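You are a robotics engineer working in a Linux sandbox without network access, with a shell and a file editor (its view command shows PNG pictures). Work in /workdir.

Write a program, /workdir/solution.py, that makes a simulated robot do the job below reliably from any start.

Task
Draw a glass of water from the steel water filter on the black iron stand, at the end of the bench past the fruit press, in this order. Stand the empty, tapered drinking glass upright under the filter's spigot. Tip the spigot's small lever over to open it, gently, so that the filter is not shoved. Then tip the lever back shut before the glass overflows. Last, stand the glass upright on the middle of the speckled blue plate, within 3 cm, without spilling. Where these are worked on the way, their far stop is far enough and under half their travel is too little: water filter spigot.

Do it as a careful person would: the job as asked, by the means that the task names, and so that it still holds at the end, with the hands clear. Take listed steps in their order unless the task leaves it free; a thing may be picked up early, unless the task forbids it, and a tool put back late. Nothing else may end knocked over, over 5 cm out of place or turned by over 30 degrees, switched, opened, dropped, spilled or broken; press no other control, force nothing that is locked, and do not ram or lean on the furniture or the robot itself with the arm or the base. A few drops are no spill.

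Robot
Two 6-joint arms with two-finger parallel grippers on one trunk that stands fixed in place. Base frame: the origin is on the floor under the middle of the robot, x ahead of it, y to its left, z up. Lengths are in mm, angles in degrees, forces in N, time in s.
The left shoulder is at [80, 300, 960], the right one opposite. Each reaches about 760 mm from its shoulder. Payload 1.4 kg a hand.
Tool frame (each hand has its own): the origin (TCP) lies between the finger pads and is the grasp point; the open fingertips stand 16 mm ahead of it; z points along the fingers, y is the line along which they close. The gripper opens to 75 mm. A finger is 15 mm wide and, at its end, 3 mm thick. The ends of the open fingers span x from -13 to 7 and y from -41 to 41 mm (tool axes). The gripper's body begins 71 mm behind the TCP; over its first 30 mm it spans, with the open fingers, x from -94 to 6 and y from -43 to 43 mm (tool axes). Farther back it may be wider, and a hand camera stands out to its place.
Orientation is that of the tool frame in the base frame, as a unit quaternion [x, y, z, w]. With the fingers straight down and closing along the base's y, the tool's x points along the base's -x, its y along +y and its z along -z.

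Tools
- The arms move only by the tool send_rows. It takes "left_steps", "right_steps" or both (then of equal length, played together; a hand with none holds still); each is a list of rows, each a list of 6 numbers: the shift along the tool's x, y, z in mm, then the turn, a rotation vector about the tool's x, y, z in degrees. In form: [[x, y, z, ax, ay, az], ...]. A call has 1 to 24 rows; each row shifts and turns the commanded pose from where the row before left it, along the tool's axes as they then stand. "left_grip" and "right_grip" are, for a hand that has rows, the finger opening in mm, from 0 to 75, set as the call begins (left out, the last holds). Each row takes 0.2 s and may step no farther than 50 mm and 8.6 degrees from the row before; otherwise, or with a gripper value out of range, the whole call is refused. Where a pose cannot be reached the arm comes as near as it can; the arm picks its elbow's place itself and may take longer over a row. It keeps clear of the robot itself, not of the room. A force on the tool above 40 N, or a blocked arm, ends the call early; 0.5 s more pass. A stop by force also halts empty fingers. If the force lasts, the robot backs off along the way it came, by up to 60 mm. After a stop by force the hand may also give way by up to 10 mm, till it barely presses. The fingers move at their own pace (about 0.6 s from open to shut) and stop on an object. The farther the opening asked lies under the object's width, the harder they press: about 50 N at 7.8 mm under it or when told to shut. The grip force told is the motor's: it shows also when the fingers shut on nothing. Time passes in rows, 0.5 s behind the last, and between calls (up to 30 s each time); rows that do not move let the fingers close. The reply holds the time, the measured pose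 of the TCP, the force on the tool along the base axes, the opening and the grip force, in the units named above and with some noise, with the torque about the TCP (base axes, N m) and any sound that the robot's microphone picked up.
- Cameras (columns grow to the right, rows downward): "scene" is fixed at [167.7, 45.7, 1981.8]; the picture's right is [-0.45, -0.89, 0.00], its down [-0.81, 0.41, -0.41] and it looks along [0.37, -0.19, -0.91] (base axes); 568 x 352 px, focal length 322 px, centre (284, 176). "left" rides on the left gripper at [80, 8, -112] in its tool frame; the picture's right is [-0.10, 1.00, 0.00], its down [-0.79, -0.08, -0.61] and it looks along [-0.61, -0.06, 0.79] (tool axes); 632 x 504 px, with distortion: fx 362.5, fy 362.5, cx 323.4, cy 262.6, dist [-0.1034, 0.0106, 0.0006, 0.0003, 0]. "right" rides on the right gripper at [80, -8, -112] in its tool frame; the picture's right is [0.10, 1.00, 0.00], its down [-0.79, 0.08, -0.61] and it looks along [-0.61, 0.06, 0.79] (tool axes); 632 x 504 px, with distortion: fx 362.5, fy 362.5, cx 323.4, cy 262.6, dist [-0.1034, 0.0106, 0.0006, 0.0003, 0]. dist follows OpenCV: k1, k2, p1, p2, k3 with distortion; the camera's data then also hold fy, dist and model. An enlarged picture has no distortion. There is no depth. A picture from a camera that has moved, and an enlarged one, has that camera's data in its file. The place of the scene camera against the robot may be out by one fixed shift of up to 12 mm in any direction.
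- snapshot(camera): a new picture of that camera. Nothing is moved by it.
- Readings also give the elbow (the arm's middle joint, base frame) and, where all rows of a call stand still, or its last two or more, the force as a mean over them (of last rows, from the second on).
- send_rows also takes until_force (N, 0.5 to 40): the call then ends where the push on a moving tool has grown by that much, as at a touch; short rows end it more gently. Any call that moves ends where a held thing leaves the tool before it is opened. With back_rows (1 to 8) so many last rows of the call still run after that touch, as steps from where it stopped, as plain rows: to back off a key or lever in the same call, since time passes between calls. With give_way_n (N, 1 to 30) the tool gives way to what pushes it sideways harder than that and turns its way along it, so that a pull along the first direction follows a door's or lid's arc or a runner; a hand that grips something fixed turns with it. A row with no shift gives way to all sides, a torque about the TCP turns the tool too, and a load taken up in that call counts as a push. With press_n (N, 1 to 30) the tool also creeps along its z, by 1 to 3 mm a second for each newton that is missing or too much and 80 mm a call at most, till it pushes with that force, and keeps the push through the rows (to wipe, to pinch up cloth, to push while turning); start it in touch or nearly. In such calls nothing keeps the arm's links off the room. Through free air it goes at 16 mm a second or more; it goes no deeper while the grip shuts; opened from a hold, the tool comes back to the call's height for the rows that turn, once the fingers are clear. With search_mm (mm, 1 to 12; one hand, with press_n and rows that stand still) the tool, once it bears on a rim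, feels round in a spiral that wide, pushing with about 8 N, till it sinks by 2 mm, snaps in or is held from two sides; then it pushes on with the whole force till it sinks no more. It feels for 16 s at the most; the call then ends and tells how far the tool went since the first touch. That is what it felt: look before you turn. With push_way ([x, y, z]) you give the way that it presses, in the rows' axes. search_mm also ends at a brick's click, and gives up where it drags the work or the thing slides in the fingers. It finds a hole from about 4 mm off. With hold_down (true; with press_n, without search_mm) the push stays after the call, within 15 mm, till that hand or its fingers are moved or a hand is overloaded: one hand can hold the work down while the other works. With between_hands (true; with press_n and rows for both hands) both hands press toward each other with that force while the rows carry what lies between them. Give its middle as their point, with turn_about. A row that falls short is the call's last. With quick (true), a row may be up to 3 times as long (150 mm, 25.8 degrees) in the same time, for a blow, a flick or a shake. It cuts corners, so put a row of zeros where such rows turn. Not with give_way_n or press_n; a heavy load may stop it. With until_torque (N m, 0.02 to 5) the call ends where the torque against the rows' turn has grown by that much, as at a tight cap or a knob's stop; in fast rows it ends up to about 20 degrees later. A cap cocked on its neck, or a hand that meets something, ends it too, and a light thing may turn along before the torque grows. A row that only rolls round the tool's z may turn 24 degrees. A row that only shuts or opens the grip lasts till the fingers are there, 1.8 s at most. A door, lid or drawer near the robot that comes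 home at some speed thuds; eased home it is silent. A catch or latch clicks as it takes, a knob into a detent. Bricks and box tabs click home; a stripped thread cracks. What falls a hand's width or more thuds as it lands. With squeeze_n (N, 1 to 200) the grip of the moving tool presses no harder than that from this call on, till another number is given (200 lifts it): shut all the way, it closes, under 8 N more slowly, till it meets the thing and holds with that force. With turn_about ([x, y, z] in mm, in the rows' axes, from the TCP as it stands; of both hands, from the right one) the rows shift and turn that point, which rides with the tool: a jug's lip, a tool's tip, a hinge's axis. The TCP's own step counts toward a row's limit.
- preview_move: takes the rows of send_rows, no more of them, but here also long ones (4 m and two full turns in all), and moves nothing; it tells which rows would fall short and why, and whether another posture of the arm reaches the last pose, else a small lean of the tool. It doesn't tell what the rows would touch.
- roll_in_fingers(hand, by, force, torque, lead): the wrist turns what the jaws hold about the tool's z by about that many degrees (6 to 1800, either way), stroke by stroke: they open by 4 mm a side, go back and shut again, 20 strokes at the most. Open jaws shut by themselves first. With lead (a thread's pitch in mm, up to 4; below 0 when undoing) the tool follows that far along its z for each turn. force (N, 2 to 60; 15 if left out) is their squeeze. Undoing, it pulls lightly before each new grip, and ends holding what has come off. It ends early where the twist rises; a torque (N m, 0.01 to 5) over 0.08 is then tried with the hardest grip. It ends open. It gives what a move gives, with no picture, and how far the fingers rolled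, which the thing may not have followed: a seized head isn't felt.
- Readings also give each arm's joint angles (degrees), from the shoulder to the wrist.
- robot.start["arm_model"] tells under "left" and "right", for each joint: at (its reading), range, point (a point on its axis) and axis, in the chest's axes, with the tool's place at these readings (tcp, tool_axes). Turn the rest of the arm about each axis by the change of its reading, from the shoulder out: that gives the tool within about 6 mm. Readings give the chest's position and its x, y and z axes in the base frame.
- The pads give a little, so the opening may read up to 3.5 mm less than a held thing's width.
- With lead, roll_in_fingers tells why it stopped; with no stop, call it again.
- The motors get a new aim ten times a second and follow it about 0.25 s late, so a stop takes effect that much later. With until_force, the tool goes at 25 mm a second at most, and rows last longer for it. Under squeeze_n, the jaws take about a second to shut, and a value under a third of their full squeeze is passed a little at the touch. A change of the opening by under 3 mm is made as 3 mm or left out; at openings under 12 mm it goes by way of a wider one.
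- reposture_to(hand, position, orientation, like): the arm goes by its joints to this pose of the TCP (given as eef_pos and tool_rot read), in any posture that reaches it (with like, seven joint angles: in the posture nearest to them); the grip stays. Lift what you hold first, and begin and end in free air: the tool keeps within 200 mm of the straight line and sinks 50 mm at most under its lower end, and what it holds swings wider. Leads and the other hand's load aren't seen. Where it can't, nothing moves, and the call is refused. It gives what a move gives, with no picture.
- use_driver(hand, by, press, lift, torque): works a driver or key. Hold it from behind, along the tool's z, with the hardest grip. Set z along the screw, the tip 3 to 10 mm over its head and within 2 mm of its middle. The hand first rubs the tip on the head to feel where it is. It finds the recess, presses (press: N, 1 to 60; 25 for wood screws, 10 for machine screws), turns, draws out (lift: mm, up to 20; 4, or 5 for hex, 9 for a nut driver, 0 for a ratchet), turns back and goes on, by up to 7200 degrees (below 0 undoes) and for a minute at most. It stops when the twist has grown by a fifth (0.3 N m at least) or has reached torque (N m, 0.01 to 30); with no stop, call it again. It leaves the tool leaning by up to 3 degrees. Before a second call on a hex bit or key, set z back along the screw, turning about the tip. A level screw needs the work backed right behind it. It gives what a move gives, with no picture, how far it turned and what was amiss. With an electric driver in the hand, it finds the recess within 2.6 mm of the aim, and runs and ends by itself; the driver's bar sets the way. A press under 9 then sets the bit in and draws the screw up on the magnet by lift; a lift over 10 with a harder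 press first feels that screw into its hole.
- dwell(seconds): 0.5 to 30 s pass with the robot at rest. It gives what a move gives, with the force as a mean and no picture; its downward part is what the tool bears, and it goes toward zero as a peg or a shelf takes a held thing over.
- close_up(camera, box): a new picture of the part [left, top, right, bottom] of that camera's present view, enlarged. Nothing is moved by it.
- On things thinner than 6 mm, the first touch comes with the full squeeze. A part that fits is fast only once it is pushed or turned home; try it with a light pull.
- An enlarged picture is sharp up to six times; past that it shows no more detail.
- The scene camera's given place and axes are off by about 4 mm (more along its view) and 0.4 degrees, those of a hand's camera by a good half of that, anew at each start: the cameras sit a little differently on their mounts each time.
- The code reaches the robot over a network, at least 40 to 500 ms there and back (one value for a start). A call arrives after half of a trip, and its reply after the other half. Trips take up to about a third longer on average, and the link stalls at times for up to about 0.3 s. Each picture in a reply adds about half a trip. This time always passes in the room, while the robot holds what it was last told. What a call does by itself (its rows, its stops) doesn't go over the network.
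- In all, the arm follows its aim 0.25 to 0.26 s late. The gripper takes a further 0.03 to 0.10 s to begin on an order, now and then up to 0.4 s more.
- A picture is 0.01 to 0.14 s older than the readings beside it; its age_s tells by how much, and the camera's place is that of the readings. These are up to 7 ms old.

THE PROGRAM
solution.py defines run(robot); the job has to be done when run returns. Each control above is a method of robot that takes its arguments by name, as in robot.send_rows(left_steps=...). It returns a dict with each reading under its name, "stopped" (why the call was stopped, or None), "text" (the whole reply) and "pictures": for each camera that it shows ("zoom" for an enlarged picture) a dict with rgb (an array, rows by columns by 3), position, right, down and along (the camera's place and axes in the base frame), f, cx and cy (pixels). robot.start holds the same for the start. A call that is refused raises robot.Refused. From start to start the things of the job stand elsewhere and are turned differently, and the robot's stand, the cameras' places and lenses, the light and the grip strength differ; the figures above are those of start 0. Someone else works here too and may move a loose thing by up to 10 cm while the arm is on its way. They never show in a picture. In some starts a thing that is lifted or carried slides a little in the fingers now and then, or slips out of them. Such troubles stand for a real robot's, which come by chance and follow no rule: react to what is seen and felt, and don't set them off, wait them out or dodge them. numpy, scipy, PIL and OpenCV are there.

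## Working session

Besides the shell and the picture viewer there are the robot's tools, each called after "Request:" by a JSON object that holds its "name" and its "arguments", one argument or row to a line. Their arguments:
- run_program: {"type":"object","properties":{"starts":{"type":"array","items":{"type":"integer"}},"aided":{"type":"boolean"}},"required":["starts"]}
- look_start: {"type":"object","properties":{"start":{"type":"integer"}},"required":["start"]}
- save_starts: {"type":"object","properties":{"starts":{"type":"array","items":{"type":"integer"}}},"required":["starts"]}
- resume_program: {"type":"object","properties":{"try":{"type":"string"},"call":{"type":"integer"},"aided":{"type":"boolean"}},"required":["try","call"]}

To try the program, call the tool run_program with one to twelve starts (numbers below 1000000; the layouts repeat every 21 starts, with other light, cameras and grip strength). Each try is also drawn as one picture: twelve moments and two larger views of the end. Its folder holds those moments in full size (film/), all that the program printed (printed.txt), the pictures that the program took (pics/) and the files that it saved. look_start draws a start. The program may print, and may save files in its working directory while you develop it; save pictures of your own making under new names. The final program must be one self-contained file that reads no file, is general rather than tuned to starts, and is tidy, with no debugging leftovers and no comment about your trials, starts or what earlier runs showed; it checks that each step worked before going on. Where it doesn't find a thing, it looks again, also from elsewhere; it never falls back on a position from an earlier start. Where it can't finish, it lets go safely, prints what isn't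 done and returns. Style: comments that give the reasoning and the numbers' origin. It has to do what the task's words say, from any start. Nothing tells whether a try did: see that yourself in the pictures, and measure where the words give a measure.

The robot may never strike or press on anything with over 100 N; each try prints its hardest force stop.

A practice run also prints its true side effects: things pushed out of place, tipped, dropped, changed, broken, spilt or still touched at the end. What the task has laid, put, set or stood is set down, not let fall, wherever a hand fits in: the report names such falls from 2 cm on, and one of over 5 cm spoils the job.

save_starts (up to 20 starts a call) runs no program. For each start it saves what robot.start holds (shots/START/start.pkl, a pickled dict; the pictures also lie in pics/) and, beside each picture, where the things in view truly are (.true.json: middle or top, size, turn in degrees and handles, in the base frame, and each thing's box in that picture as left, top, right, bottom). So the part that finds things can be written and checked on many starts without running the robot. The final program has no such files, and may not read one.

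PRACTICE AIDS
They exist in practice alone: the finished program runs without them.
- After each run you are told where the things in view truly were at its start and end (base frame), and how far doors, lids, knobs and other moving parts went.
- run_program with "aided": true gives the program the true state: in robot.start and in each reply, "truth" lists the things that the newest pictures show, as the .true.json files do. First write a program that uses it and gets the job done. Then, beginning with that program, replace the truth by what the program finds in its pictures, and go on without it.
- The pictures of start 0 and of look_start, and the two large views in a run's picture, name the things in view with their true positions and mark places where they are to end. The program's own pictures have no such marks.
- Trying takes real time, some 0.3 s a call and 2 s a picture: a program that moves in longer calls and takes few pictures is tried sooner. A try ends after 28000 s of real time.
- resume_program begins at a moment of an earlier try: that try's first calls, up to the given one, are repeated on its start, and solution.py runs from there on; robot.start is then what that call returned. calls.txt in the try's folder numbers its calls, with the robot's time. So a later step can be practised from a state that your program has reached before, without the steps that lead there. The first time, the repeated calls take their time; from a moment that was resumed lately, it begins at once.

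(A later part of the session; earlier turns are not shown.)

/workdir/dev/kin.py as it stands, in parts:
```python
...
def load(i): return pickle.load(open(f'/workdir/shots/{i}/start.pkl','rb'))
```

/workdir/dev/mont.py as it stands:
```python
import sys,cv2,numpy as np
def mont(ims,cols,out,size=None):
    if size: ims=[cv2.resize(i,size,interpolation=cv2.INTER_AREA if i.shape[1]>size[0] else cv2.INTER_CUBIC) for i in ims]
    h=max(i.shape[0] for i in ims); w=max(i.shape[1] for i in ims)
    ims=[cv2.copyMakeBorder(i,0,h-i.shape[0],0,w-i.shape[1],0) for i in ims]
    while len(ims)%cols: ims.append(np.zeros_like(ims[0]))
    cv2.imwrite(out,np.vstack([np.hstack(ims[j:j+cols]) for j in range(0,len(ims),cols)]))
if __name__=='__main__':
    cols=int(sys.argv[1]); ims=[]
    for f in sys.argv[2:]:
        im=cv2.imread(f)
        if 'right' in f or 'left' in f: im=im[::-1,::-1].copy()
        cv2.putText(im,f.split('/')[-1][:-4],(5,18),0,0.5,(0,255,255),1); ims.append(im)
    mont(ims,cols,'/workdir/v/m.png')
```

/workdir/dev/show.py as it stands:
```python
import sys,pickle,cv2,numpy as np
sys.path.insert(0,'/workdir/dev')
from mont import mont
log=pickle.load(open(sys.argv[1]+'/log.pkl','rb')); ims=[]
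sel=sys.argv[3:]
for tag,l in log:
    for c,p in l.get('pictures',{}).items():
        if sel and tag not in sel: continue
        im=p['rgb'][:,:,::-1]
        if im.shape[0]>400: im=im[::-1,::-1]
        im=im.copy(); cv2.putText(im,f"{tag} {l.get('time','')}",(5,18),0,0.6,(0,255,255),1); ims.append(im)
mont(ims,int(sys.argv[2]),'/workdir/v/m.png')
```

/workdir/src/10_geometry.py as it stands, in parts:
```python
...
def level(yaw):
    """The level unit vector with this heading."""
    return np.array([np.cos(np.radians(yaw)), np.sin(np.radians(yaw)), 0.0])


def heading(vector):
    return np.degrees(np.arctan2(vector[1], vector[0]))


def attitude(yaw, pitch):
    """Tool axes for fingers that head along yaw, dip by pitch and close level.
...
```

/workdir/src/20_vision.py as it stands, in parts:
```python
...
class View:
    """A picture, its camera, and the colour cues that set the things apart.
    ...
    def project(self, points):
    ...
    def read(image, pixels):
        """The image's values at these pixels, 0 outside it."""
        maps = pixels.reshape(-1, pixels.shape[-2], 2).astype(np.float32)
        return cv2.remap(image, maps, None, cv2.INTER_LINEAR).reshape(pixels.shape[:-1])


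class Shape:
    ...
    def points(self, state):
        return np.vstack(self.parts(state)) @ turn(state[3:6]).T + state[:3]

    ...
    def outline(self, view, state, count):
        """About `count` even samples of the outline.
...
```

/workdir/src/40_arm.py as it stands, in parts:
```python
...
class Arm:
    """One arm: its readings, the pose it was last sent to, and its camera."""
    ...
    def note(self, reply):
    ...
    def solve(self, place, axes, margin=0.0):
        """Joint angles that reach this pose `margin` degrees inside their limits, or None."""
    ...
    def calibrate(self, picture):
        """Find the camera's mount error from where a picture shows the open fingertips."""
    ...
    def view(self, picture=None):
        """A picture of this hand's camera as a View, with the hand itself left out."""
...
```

```bash
cd /workdir; cat > dev/calls.py <<'EOF'
import pickle,sys
log=pickle.load(open(sys.argv[1]+'/log.pkl','rb'))
a,b=int(sys.argv[2]),int(sys.argv[3])
for i,(t,l) in list(enumerate(log))[a:b]:
    if 'right_eef_pos' in l: print(i,t,l['time'],l['right_eef_pos'],l['right_joint angles'],'F',l['right_force'],'w',l['right_grip_width'],l['right_grip_force'],[x[:200] for x in l['text'].split('\n') if not x.startswith(('left_','right_','time','chest','right joints','left joints'))])
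    else: print(i,t,l['text'][:60])
EOF
python3 dev/calls.py runs/009_start17 4 22; python3 dev/show.py runs/009_start17 4
```

```text
4 send_rows 10.1 [291.6, -267.9, 1101.9] [8.0, -49.6, 0.0, 124.9, 42.1, 90.1, -0.1] F [-0.2, -0.3, 2.7] w 74.9 0.1 []
5 send_rows 11.7 [294.1, -266.3, 989.3] [8.3, -55.9, 0.0, 150.6, 25.4, 90.2, 0.1] F [13.3, 1.0, 4.4] w 74.9 0.0 ['the right forearm leant on something, up to 16 N']
6 send_rows 12.7 [293.5, -267.2, 987.6] [8.2, -56.5, 0.0, 151.2, 25.0, 90.3, 0.2] F [15.2, 3.8, 1.1] w 74.9 0.0 ['the right forearm leant on something, up to 21 N']
7 send_rows 13.7 [293.8, -267.2, 988.7] [8.2, -56.5, 0.0, 151.2, 25.0, 90.3, 0.3] F [14.0, 3.4, -0.1] w 74.9 0.1 ['the right forearm leant on something, up to 21 N']
8 send_rows 14.8 [293.8, -266.5, 992.9] [8.2, -56.6, 0.0, 150.5, 25.3, 90.1, 0.2] F [15.2, 4.4, -0.1] w 74.9 0.1 ['the right forearm leant on something, up to 21 N']
9 send_rows 15.8 [293.5, -266.5, 989.2] [8.2, -56.6, 0.0, 151.1, 25.0, 90.0, 0.2] F [17.9, 5.7, 4.6] w 74.9 0.0 ['the right forearm leant on something, up to 21 N']
10 send_rows 16.8 [293.7, -265.7, 989.9] [8.1, -56.6, 0.0, 151.1, 25.0, 89.8, 0.2] F [16.2, 5.1, 1.2] w 74.9 0.0 ['the right forearm leant on something, up to 21 N']
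11 send_rows 17.8 [293.3, -265.8, 991.5] [8.1, -56.6, 0.0, 150.7, 25.3, 89.7, 0.1] F [15.8, 5.6, 0.1] w 74.9 0.0 ['the right forearm leant on something, up to 21 N']
12 gfar taken
13 gfarz 1.20 times; it has an f, cx and cy of its own
14 send_rows 19.1 [289.0, -267.4, 956.2] [8.2, -57.4, 0.0, 157.3, 21.6, 90.2, 0.1] F [21.1, 3.6, 1.0] w 74.9 0.2 ['the right forearm leant on something, up to 26 N']
15 send_rows 20.1 [289.4, -267.1, 954.9] [8.2, -57.8, 0.0, 157.9, 20.9, 90.0, 0.1] F [27.6, 5.6, 3.2] w 74.9 0.1 ['the right forearm leant on something, up to 28 N']
16 send_rows 21.1 [290.3, -271.6, 958.9] [6.4, -58.7, 0.0, 157.9, 20.8, 89.1, -0.2] F [20.3, 0.4, -0.7] w 74.9 0.0 ['the right forearm leant on something, up to 29 N']
17 send_rows 22.1 [293.5, -274.8, 969.0] [6.0, -59.3, 0.0, 157.0, 20.5, 89.7, -0.3] F [15.9, -8.7, -1.4] w 74.9 0.1 ['the right forearm leant on something, up to 20 N']
18 send_rows 22.9 [292.0, -274.6, 967.3] [6.0, -59.8, 0.0, 157.4, 20.7, 89.6, -0.3] F [18.3, -8.8, 5.0] w 74.9 0.2 ["right hand out of reach, approached as far as the arm can: row 1 (row 1: the arm would meet the robot's body; short by 6.0 mm and 1.0 degrees)", 'the right forearm leant on something, up to 18 N']
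19 gnearz 1.56 times; it has an f, cx and cy of its own
20 send_rows 24.9 [286.2, -271.9, 1106.9] [7.7, -53.2, 0.0, 126.7, 40.6, 90.9, 0.0] F [1.9, -18.8, -1.8] w 74.9 0.0 ['the right forearm leant on something, up to 22 N']
21 send_rows 27.5 [459.2, -413.7, 1148.4] [-20.4, -17.0, 0.0, 113.2, 7.1, 78.1, -2.5] F [-2.8, 2.0, -1.4] w 74.9 0.2 ['the right forearm leant on something, up to 13 N']
```

View /workdir/v/m.png

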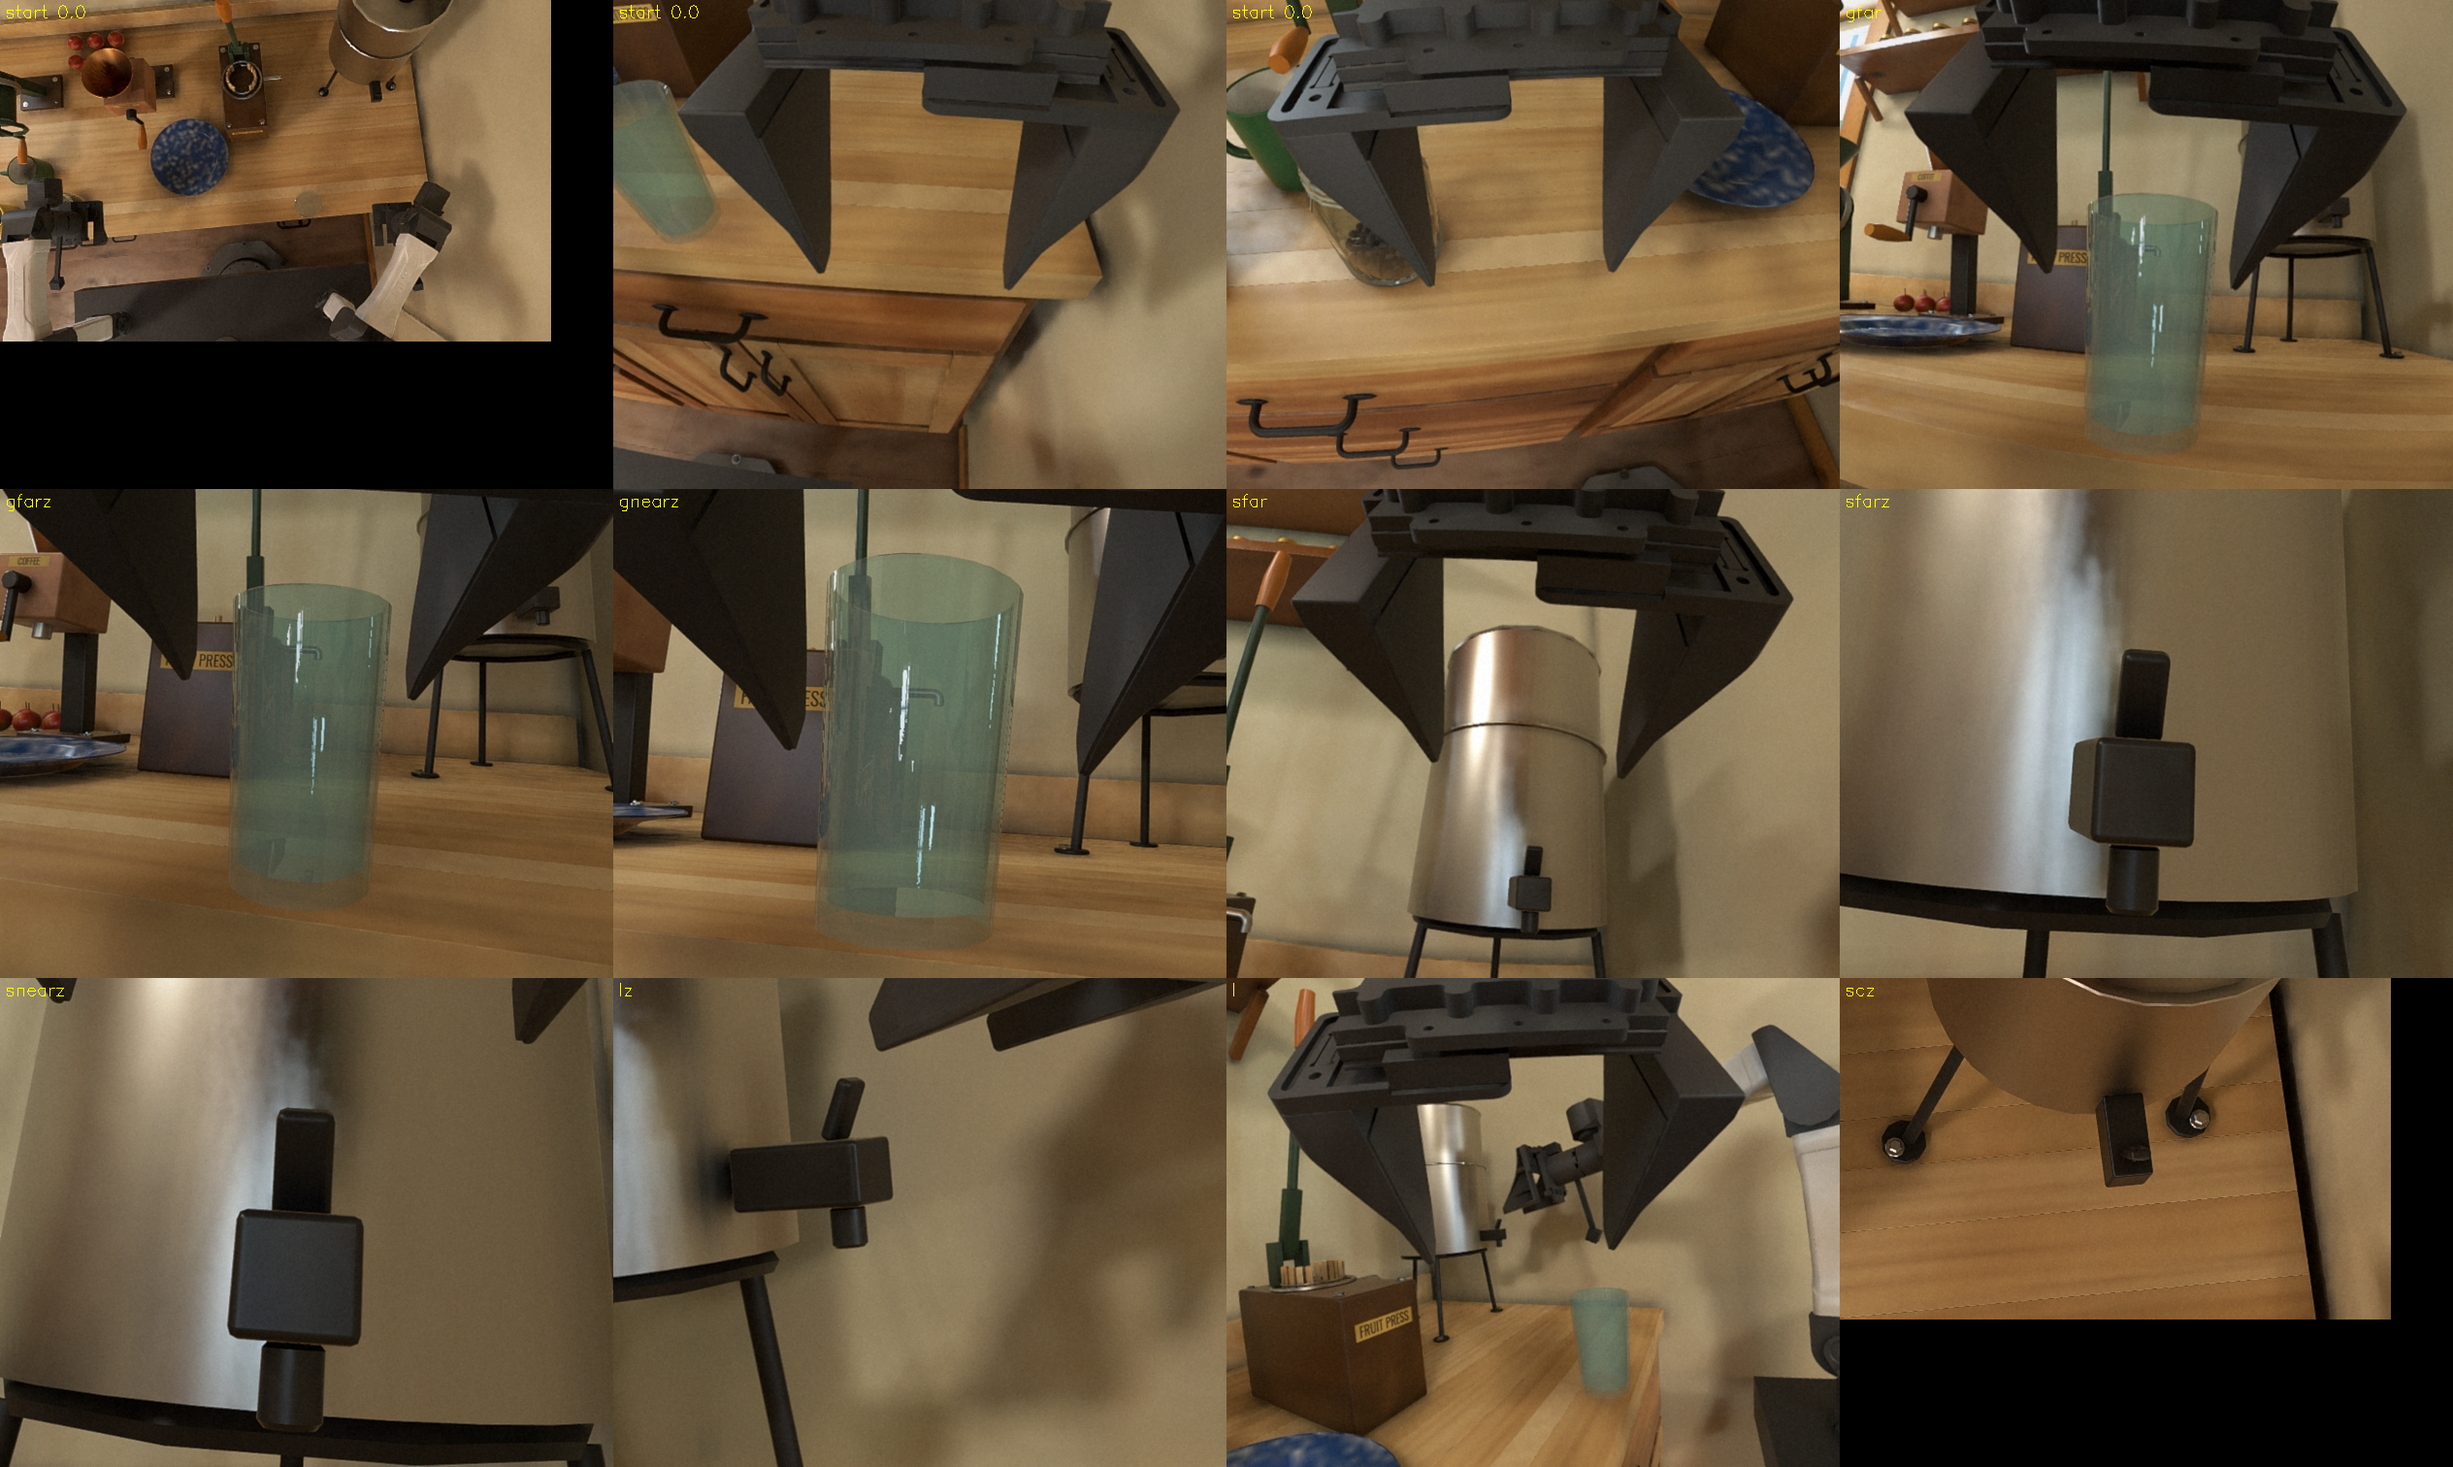

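```bash
cd /workdir/dev; cat > hx.py <<'EOF'
import glob,pickle,json,sys
exec(''.join(open(f).read() for f in sorted(glob.glob('/workdir/src/[1-5]*.py'))))
from mont import mont
np.set_printoptions(precision=1,suppress=True,linewidth=200)
def load(i): return pickle.load(open(f'/workdir/shots/{i}/start.pkl','rb'))
def truth(i): return {t['name']:t for t in json.load(open(f'/workdir/shots/{i}/pics/000_scene.true.json'))['things']}
class Fake:
    def __init__(s,start): s.start=start
def true(l,name): return [t for t in l.get('truth',[]) if t['name']==name][0]
def draw(view,shape,state,im=None,col=(0,255,0),n=160):
    im=view.rgb[:,:,::-1].astype('uint8').copy() if im is None else im
    w,_=shape.outline(view,state,n)
    for u in view.project(w@shape.points(state)): cv2.circle(im,tuple(int(round(a)) for a in u),1,col,-1)
    return im
def views(run):
    log=pickle.load(open(f'/workdir/runs/{run}/log.pkl','rb')); r=Fake(log[0][1])
    A={s:Arm(r,s) for s in ('right','left')}; A['right'].calibrate(r.start['pictures']['right']); out=[]
    for t,l in log[1:]:
        if 'right_eef_pos' in l: [a.note(l) for a in A.values()]
        for c,p in l.get('pictures',{}).items():
            cam=l['args'].get('camera',c)
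            v=View(p) if cam=='scene' else A[cam].view(p)
            v.cam=cam; v.tag=t; v.truth=l.get('truth'); v.time=A['right'].time; v.hand=(A['right'].place,A['right'].axes,A['right'].opening); out.append(v)
    return log,out
EOF
python3 - <<'EOF'
from hx import *
for i in range(21):
    t=truth(i).get('hanging scale pan'); 
    if t: print(i,t['centre'],end='; ')
print()
A=Arm(Fake(load(0)),'right')
for G in ([345,-260],[449,-472],[470,-281],[474,-187],[485,-352],[440,-300]):
    G=np.r_[G,972.]; az=heading(G-[60,-300,0]); print(G)
    for pitch in (27,35):
      o=[]
      for rel in (-60,-45,-30,0,30,45,60):
        a=attitude(az+rel,pitch); q=[A.solve(G-level(az+rel)*d,a,2) for d in (0,55)]
        o.append((rel,[None if x is None else (int(x[1]),int(x[0])) for x in q]))
      print('  ',pitch,o)
ims=[cv2.resize(load(i)['pictures']['scene']['rgb'][:,:,::-1],None,fx=1.5,fy=1.5) for i in (3,16,4,18)]
mont(ims,2,'../v/m.png')
EOF
```

```text
3 [-200.0, -443.0, 1014.0]; 
[ 345. -260.  972.]
   27 [(-60, [(-5, 34), (2, 46)]), (-45, [(-19, 32), (-16, 47)]), (-30, [(-31, 27), (-37, 43)]), (0, [(-41, 7), (-61, 7)]), (30, [(-31, -11), (-37, -27)]), (45, [(-19, -16), (-16, -31)]), (60, [(-5, -18), (2, -30)])]
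   35 [(-60, [(-6, 30), (-1, 43)]), (-45, [(-18, 28), (-17, 42)]), (-30, [(-27, 24), (-34, 37)]), (0, [(-35, 7), (-52, 7)]), (30, [(-27, -8), (-34, -21)]), (45, [(-18, -12), (-17, -26)]), (60, [(-6, -14), (-1, -27)])]
[ 449. -472.  972.]
   27 [(-60, [(18, -6), (20, 1)]), (-45, [(7, -8), (4, 0)]), (-30, [(1, -12), (-6, -4)]), (0, [(-4, -23), (-17, -23)]), (30, [(1, -35), (-6, -42)]), (45, [(7, -39), (4, -47)]), (60, [(18, -40), (20, -49)])]
   35 [(-60, [(19, -9), (19, -1)]), (-45, [(9, -11), (5, -3)]), (-30, [(3, -14), (-4, -7)]), (0, [(-1, -23), (-13, -23)]), (30, [(3, -33), (-4, -40)]), (45, [(9, -36), (5, -44)]), (60, [(19, -38), (19, -46)])]
[ 470. -281.  972.]
   27 [(-60, [(15, 20), (17, 29)]), (-45, [(4, 18), (1, 27)]), (-30, [(-1, 14), (-10, 22)]), (0, [(-7, 2), (-21, 2)]), (30, [(-1, -9), (-10, -17)]), (45, [(4, -13), (1, -22)]), (60, [(15, -15), (17, -23)])]
   35 [(-60, [(16, 17), (16, 26)]), (-45, [(6, 15), (2, 24)]), (-30, [(0, 12), (-7, 19)]), (0, [(-4, 2), (-17, 2)]), (30, [(0, -7), (-7, -14)]), (45, [(6, -10), (2, -19)]), (60, [(16, -12), (16, -21)])]
[ 474. -187.  972.]
   27 [(-60, [(18, 32), (20, 40)]), (-45, [(8, 30), (4, 38)]), (-30, [(2, 26), (-6, 33)]), (0, [(-3, 15), (-16, 15)]), (30, [(2, 3), (-6, -3)]), (45, [(8, 0), (4, -8)]), (60, [(18, -1), (20, -9)])]
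   35 [(-60, [(19, 29), (20, 37)]), (-45, [(10, 27), (6, 35)]), (-30, [(4, 24), (-3, 31)]), (0, [(0, 15), (-12, 15)]), (30, [(4, 5), (-3, 0)]), (45, [(10, 2), (6, -5)]), (60, [(19, 0), (20, -7)])]
[ 485. -352.  972.]
   27 [(-60, [(18, 9), (20, 18)]), (-45, [(8, 8), (4, 16)]), (-30, [(1, 4), (-6, 11)]), (0, [(-3, -6), (-16, -6)]), (30, [(1, -18), (-6, -25)]), (45, [(8, -22), (4, -30)]), (60, [(18, -23), (20, -32)])]
   35 [(-60, [(19, 7), (19, 15)]), (-45, [(10, 5), (6, 13)]), (-30, [(4, 2), (-4, 9)]), (0, [(0, -6), (-13, -6)]), (30, [(4, -16), (-4, -23)]), (45, [(10, -19), (6, -27)]), (60, [(19, -21), (19, -29)])]
[ 440. -300.  972.]
   27 [(-60, [(9, 19), (13, 28)]), (-45, [(-1, 17), (-3, 27)]), (-30, [(-8, 13), (-16, 22)]), (0, [(-14, 0), (-29, 0)]), (30, [(-8, -13), (-16, -22)]), (45, [(-1, -17), (-3, -27)]), (60, [(9, -19), (13, -28)])]
   35 [(-60, [(10, 16), (11, 25)]), (-45, [(0, 14), (-2, 24)]), (-30, [(-6, 11), (-14, 19)]), (0, [(-11, 0), (-25, 0)]), (30, [(-6, -11), (-14, -19)]), (45, [(0, -14), (-2, -24)]), (60, [(10, -16), (11, -25)])]
```

View /workdir/v/m.png

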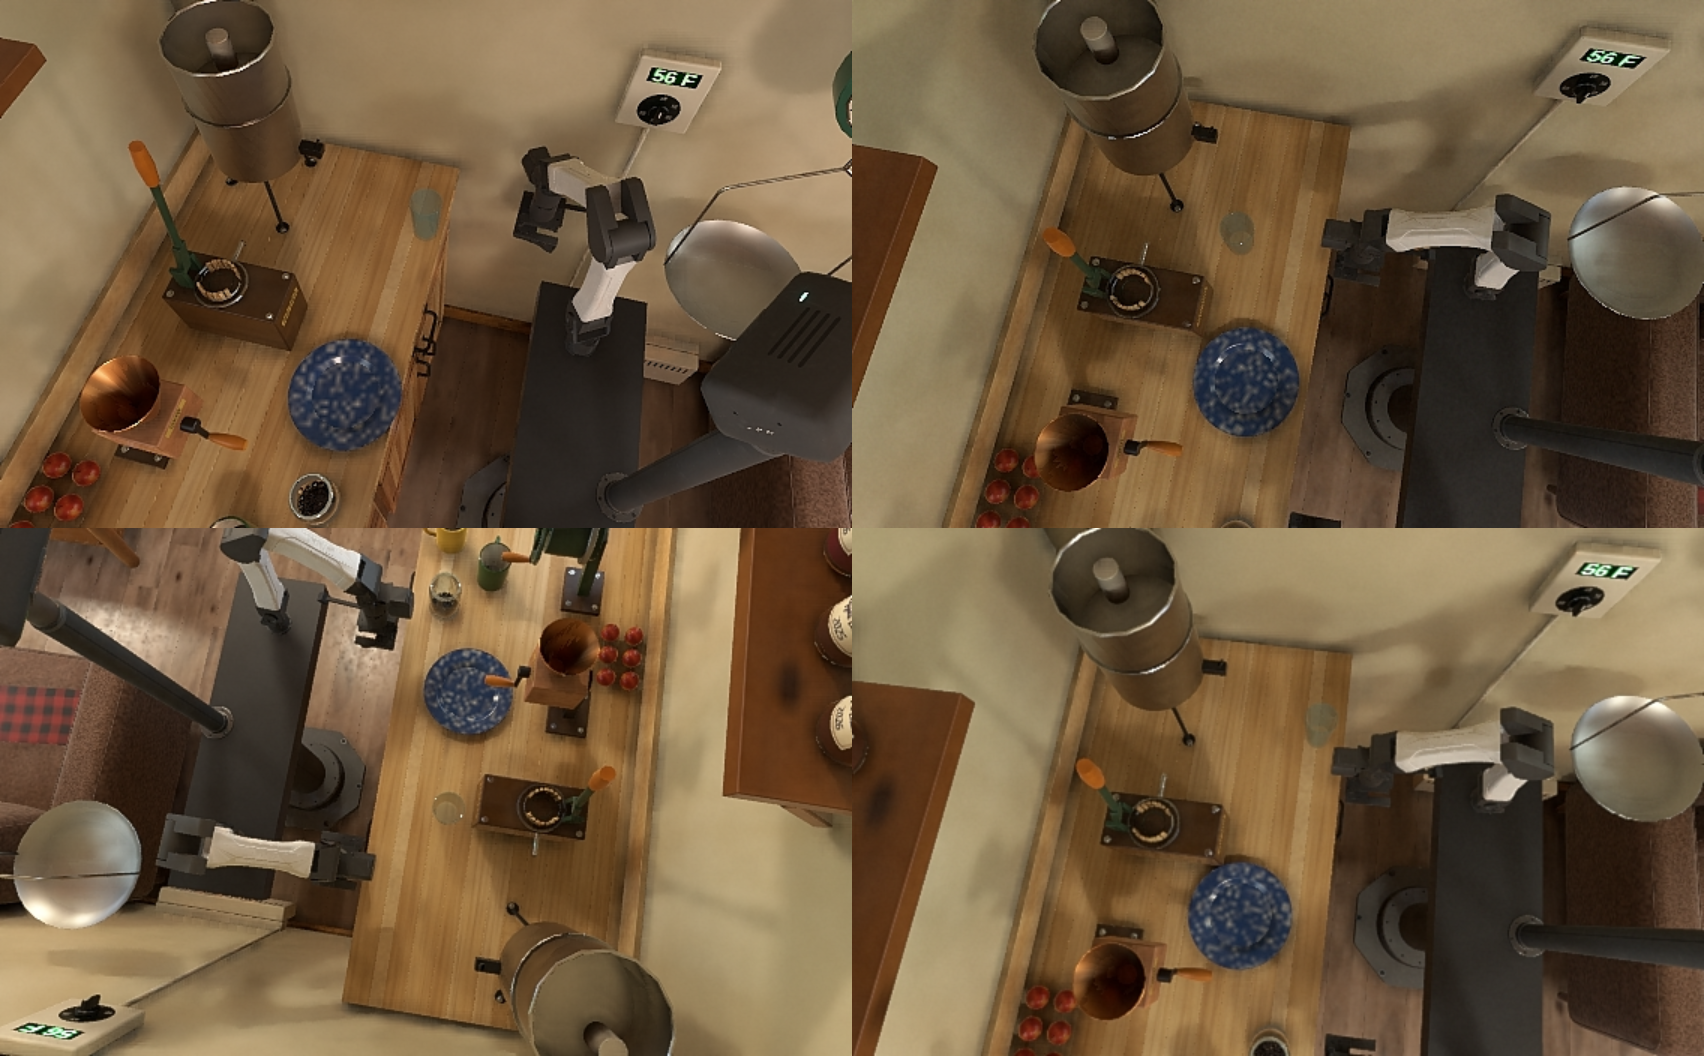

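```bash
cd /workdir; ls; ls src dev runs; cat src/10_geometry.py src/20_vision.py
```

```text
dev
pics
runs
shots
solution.py
src
start0
v
dev:
base.py
calls.py
e1.py
e2.py
e3.py
e4.py
e5.py
hx.py
kin.py
logger.py
mont.py
show.py
t1.py
t2.py
t3.py
t4.py

runs:
003_start17
004_start2
005_start2
006_start0
007_start17
007_start25
007_start3
007_start30
007_start34
007_start5
008_start0
009_start17
009_start3
009_start30
009_start34

src:
10_geometry.py
20_vision.py
30_shapes.py
40_arm.py
import cv2
import numpy as np
from scipy.ndimage import gaussian_filter1d
from scipy.spatial.transform import Rotation

UP = np.array([0.0, 0.0, 1.0])


class Trouble(Exception):
    """A step that cannot be finished; the text says what went wrong."""


# ---------------------------------------------------------------- geometry

def turn(vector):
    """The rotation matrix of a rotation vector in degrees."""
    return Rotation.from_rotvec(np.radians(vector)).as_matrix()


def turn_vector(matrix):
    """The rotation vector, in degrees, of a rotation matrix."""
    return np.degrees(Rotation.from_matrix(matrix).as_rotvec())


def level(yaw):
    """The level unit vector with this heading."""
    return np.array([np.cos(np.radians(yaw)), np.sin(np.radians(yaw)), 0.0])


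def heading(vector):
    return np.degrees(np.arctan2(vector[1], vector[0]))


def attitude(yaw, pitch):
    """Tool axes for fingers that head along yaw, dip by pitch and close level.

    The camera then hangs below the hand: the wrist cannot roll it on top.
    """
    along = level(yaw) * np.cos(np.radians(pitch)) - UP * np.sin(np.radians(pitch))
    across = level(yaw + 90)
    return np.column_stack([np.cross(across, along), across, along])


def grid(*axes):
    """All combinations of the given values, one to a row."""
    return np.stack(np.meshgrid(*axes, indexing="ij"), -1).reshape(-1, len(axes))


def span(half, step):
    """Values from about -half to half, with 0 among them."""
    count = int(round(half / step))
    return step * np.arange(-count, count + 1.0)


def ring(radius, height, count=48):
    angle = np.arange(count) * 2 * np.pi / count
    return np.column_stack([radius * np.cos(angle), radius * np.sin(angle), np.full(count, float(height))])


def rounded_box(low, high, radius):
    """Points whose convex hull is a box with rounded edges."""
    corners = grid(*zip(np.add(low, radius), np.subtract(high, radius)))
    outward = np.sign(corners - np.add(low, high) / 2)
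    fan = grid((0, 1), (0, 1), (0, 1))[1:]
    fan = fan / np.linalg.norm(fan, axis=1, keepdims=True)
    return (corners[:, None] + radius * outward[:, None] * fan).reshape(-1, 3)


# ---------------------------------------------------------------- pictures

class View:
    """A picture, its camera, and the colour cues that set the things apart.

    The cues are logarithms and only their steps across an outline count, so
    brightness and colour cast drop out.
    """

    def __init__(self, picture, shift=0.0):
        self.rgb = picture["rgb"].astype(np.float32)
        self.origin = np.array(picture["position"], float) + shift
        self.axes = np.array([picture[key] for key in ("right", "down", "along")], float)
        self.focal = np.array([picture["f"], picture.get("fy") or picture["f"]], float)
        self.centre = np.array([picture["cx"], picture["cy"]], float) - 0.5
        lens = picture.get("dist")
        self.lens = None if lens is None else np.array(lens, float)
        self.size = np.array(self.rgb.shape[1::-1])
        self.clear = np.ones(self.rgb.shape[:2], np.float32)
        self.cues = {}

    def project(self, points):
        local = (np.asarray(points, float) - self.origin) @ self.axes.T
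        flat = np.clip(local[..., :2] / np.maximum(local[..., 2:], 1.0), -1.6, 1.6)
        if self.lens is not None:
            k1, k2, p1, p2, k3 = self.lens
            x, y = flat[..., 0], flat[..., 1]
            r2 = x * x + y * y
            gain = 1 + r2 * (k1 + r2 * (k2 + r2 * k3))
            flat = np.stack([x * gain + 2 * p1 * x * y + p2 * (r2 + 2 * x * x),
                             y * gain + 2 * p2 * x * y + p1 * (r2 + 2 * y * y)], -1)
        return self.centre + self.focal * flat

    def scale(self, point):
        """Pixels to the millimetre at this point."""
        return self.focal[0] / max((point - self.origin) @ self.axes[2], 1.0)

    def hide(self, points):
        """Leave out the part of the picture that this convex body covers."""
        hull = cv2.convexHull(np.round(self.project(points)).astype(np.int32))
        cv2.fillConvexPoly(self.clear, hull, 0.0)

    def cue(self, name, blur):
        """The cue as a picture, blurred by so many pixels."""
        key = name, round(max(blur, 0.5), 1)
        if key not in self.cues:
            # The added grey levels keep the grain of dark pixels from swelling.
            red, green, blue = np.log(cv2.GaussianBlur(self.rgb, (0, 0), key[1]) + 12).transpose(2, 0, 1)
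            self.cues[key] = {"teal": green - red, "blue": blue - red,
                              "dark": -np.log(np.exp(red) + np.exp(green))}[name]
        return self.cues[key]

    @staticmethod
    def read(image, pixels):
        """The image's values at these pixels, 0 outside it."""
        maps = pixels.reshape(-1, pixels.shape[-2], 2).astype(np.float32)
        return cv2.remap(image, maps, None, cv2.INTER_LINEAR).reshape(pixels.shape[:-1])


class Shape:
    """A thing as convex parts, found in pictures by the outline that they make.

    A state is [x, y, z, turn about x, y, z (degrees)], then any joint angle.
    """

    cue = "dark"   # the cue, which is higher inside the outline than outside
    step = 0.3     # a step of the cue that counts in full
    solid = True   # whether the parts hide each other

    def parts(self, state):
        raise NotImplementedError

    def points(self, state):
        return np.vstack(self.parts(state)) @ turn(state[3:6]).T + state[:3]

    def loops(self, state, pixels):
        """The vertex numbers along each outline, with the inside to the right."""
        first = 0
        for part in self.parts(state):
            hull = cv2.convexHull(pixels[first:first + len(part)].astype(np.float32), returnPoints=False)
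            yield first + np.append(hull, hull[0])
            first += len(part)

    def outline(self, view, state, count):
        """About `count` even samples of the outline.

        Gives each one's weights over the vertices, and its outward normal in the picture.
        """
        pixels = view.project(self.points(state))
        loops = list(self.loops(state, pixels))
        sides = [np.diff(pixels[loop], axis=0) for loop in loops]
        lengths = [np.linalg.norm(side, axis=1) + 1e-9 for side in sides]
        spacing = sum(length.sum() for length in lengths) / count
        weights, normals = [], []
        for loop, side, length in zip(loops, sides, lengths):
            ends = np.cumsum(length)
            for at in np.arange(spacing / 2, ends[-1], spacing):
                k = np.searchsorted(ends, at)
                weight = np.zeros(len(pixels))
                weight[loop[k]] = (ends[k] - at) / length[k]
                weight[loop[k + 1]] += 1 - weight[loop[k]]
                normal = np.array([side[k, 1], -side[k, 0]]) / length[k]
                beside = tuple(weight @ pixels + normal * 1.5 * view.scale(state[:3]))
                if not (self.solid and any(cv2.pointPolygonTest(pixels[other].astype(np.float32), beside, False) > 0
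                                           for other in loops if other is not loop)):
                    weights.append(weight)
                    normals.append(normal)
        return np.array(weights).reshape(-1, len(pixels)), np.array(normals).reshape(-1, 2)

    def sweep(self, view, state, shifts, width):
        """Score the outline (-1 to 1) at each shift of the state, comparing `width` mm to both sides of it."""
        weights, normals = self.outline(view, state, 60)
        points = weights @ self.points(state)
        reach = max(width * view.scale(state[:3]), 1.2)
        image = view.cue(self.cue, reach / 2.5)
        scores = []
        for some in np.array_split(shifts, len(shifts) // 4000 + 1):
            pixels = view.project(points + some[:, None])
            inner, outer = pixels - reach * normals, pixels + reach * normals
            seen = np.minimum(view.read(view.clear, inner), view.read(view.clear, outer)) > 0.99
            rise = np.tanh((view.read(image, inner) - view.read(image, outer)) / self.step)
            # A partly hidden outline is judged by what shows, as long as most of it does.
            scores.append((rise * seen).sum(1) / np.maximum(seen.sum(1), 0.7 * max(len(points), 1)))
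        return np.concatenate(scores)

    def edges(self, view, state, reach):
        """The best edge within `reach` mm of each outline sample.

        Gives the samples' weights and normals, the edges' pixels and their strengths.
        """
        weights, normals = self.outline(view, state, 160)
        pixels = view.project(weights @ self.points(state))
        scale = view.scale(state[:3])
        reach = max(reach * scale, 1.5)
        soft = max(reach / 4, 0.8)
        offsets = span(reach + 3 * soft, 0.5)
        lines = pixels[:, None] + offsets[:, None] * normals[:, None]
        image = view.cue(self.cue, 0.7)
        # Averaging a little way along the edge tames the grain.
        profile = np.mean([view.read(image, lines + k * scale * normals[:, None, ::-1] * [1, -1])
                           for k in (-1, -0.5, 0, 0.5, 1)], axis=0)
        drop = -gaussian_filter1d(profile, 2 * soft, axis=1, order=1) * 2 * np.hypot(soft, 1) * 2.5 / self.step
        peaks = (drop >= np.roll(drop, 1, 1)) & (drop > np.roll(drop, -1, 1)) & (np.abs(offsets) <= reach)
        best = np.argmax(peaks * np.tanh(drop) * np.exp(-0.5 * (offsets / reach) ** 2), axis=1)
        best, rows = np.clip(best, 1, len(offsets) - 2), np.arange(len(best))
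        before, peak, after = (drop[rows, best + k] for k in (-1, 0, 1))
        between = np.clip(0.5 * (after - before) / np.maximum(2 * peak - before - after, 1e-6), -1, 1)
        seen = view.read(view.clear, lines).min(1) > 0.99
        strength = np.clip(peak, 0, 1) * peaks[rows, best]
        found = pixels + (offsets[best] + 0.5 * between)[:, None] * normals
        return weights[seen], normals[seen], found[seen], strength[seen]

    def fit(self, view, state, prior, spread, reaches):
        """Pull the outline onto the picture's edges, looking less far each round.

        `spread` tells how far each number may stray from `prior`; 0 holds it.
        Gives the state and the share of the outline that has an edge on it.
        """
        state, spread = np.array(state, float), np.array(spread, float)
        free = np.flatnonzero(spread)
        for reach in reaches:
            weights, normals, found, strength = self.edges(view, state, reach)
            if len(found) < 30:
                return state, 0.0
            scale = view.scale(state[:3])
            tolerance = max(reach / 3 * scale, 0.7)

            def misses(trial):
                return ((view.project(weights @ self.points(trial)) - found) * normals).sum(1) / tolerance

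            slopes = np.column_stack([(misses(state + 0.05 * np.eye(len(state))[k]) - misses(state)) / 0.05
                                      for k in free])
            for _ in range(4):
                miss = misses(state)
                trust = strength / (1 + miss ** 2) ** 2
                state[free] -= np.linalg.solve(
                    slopes.T @ (trust[:, None] * slopes) + np.diag(spread[free] ** -2),
                    slopes.T @ (trust * miss) + (state - prior)[free] / spread[free] ** 2)
        on_edge = (np.abs(misses(state)) < 2) & (strength > 0.25)
        return state, on_edge.sum() / max(len(found), 80)
```

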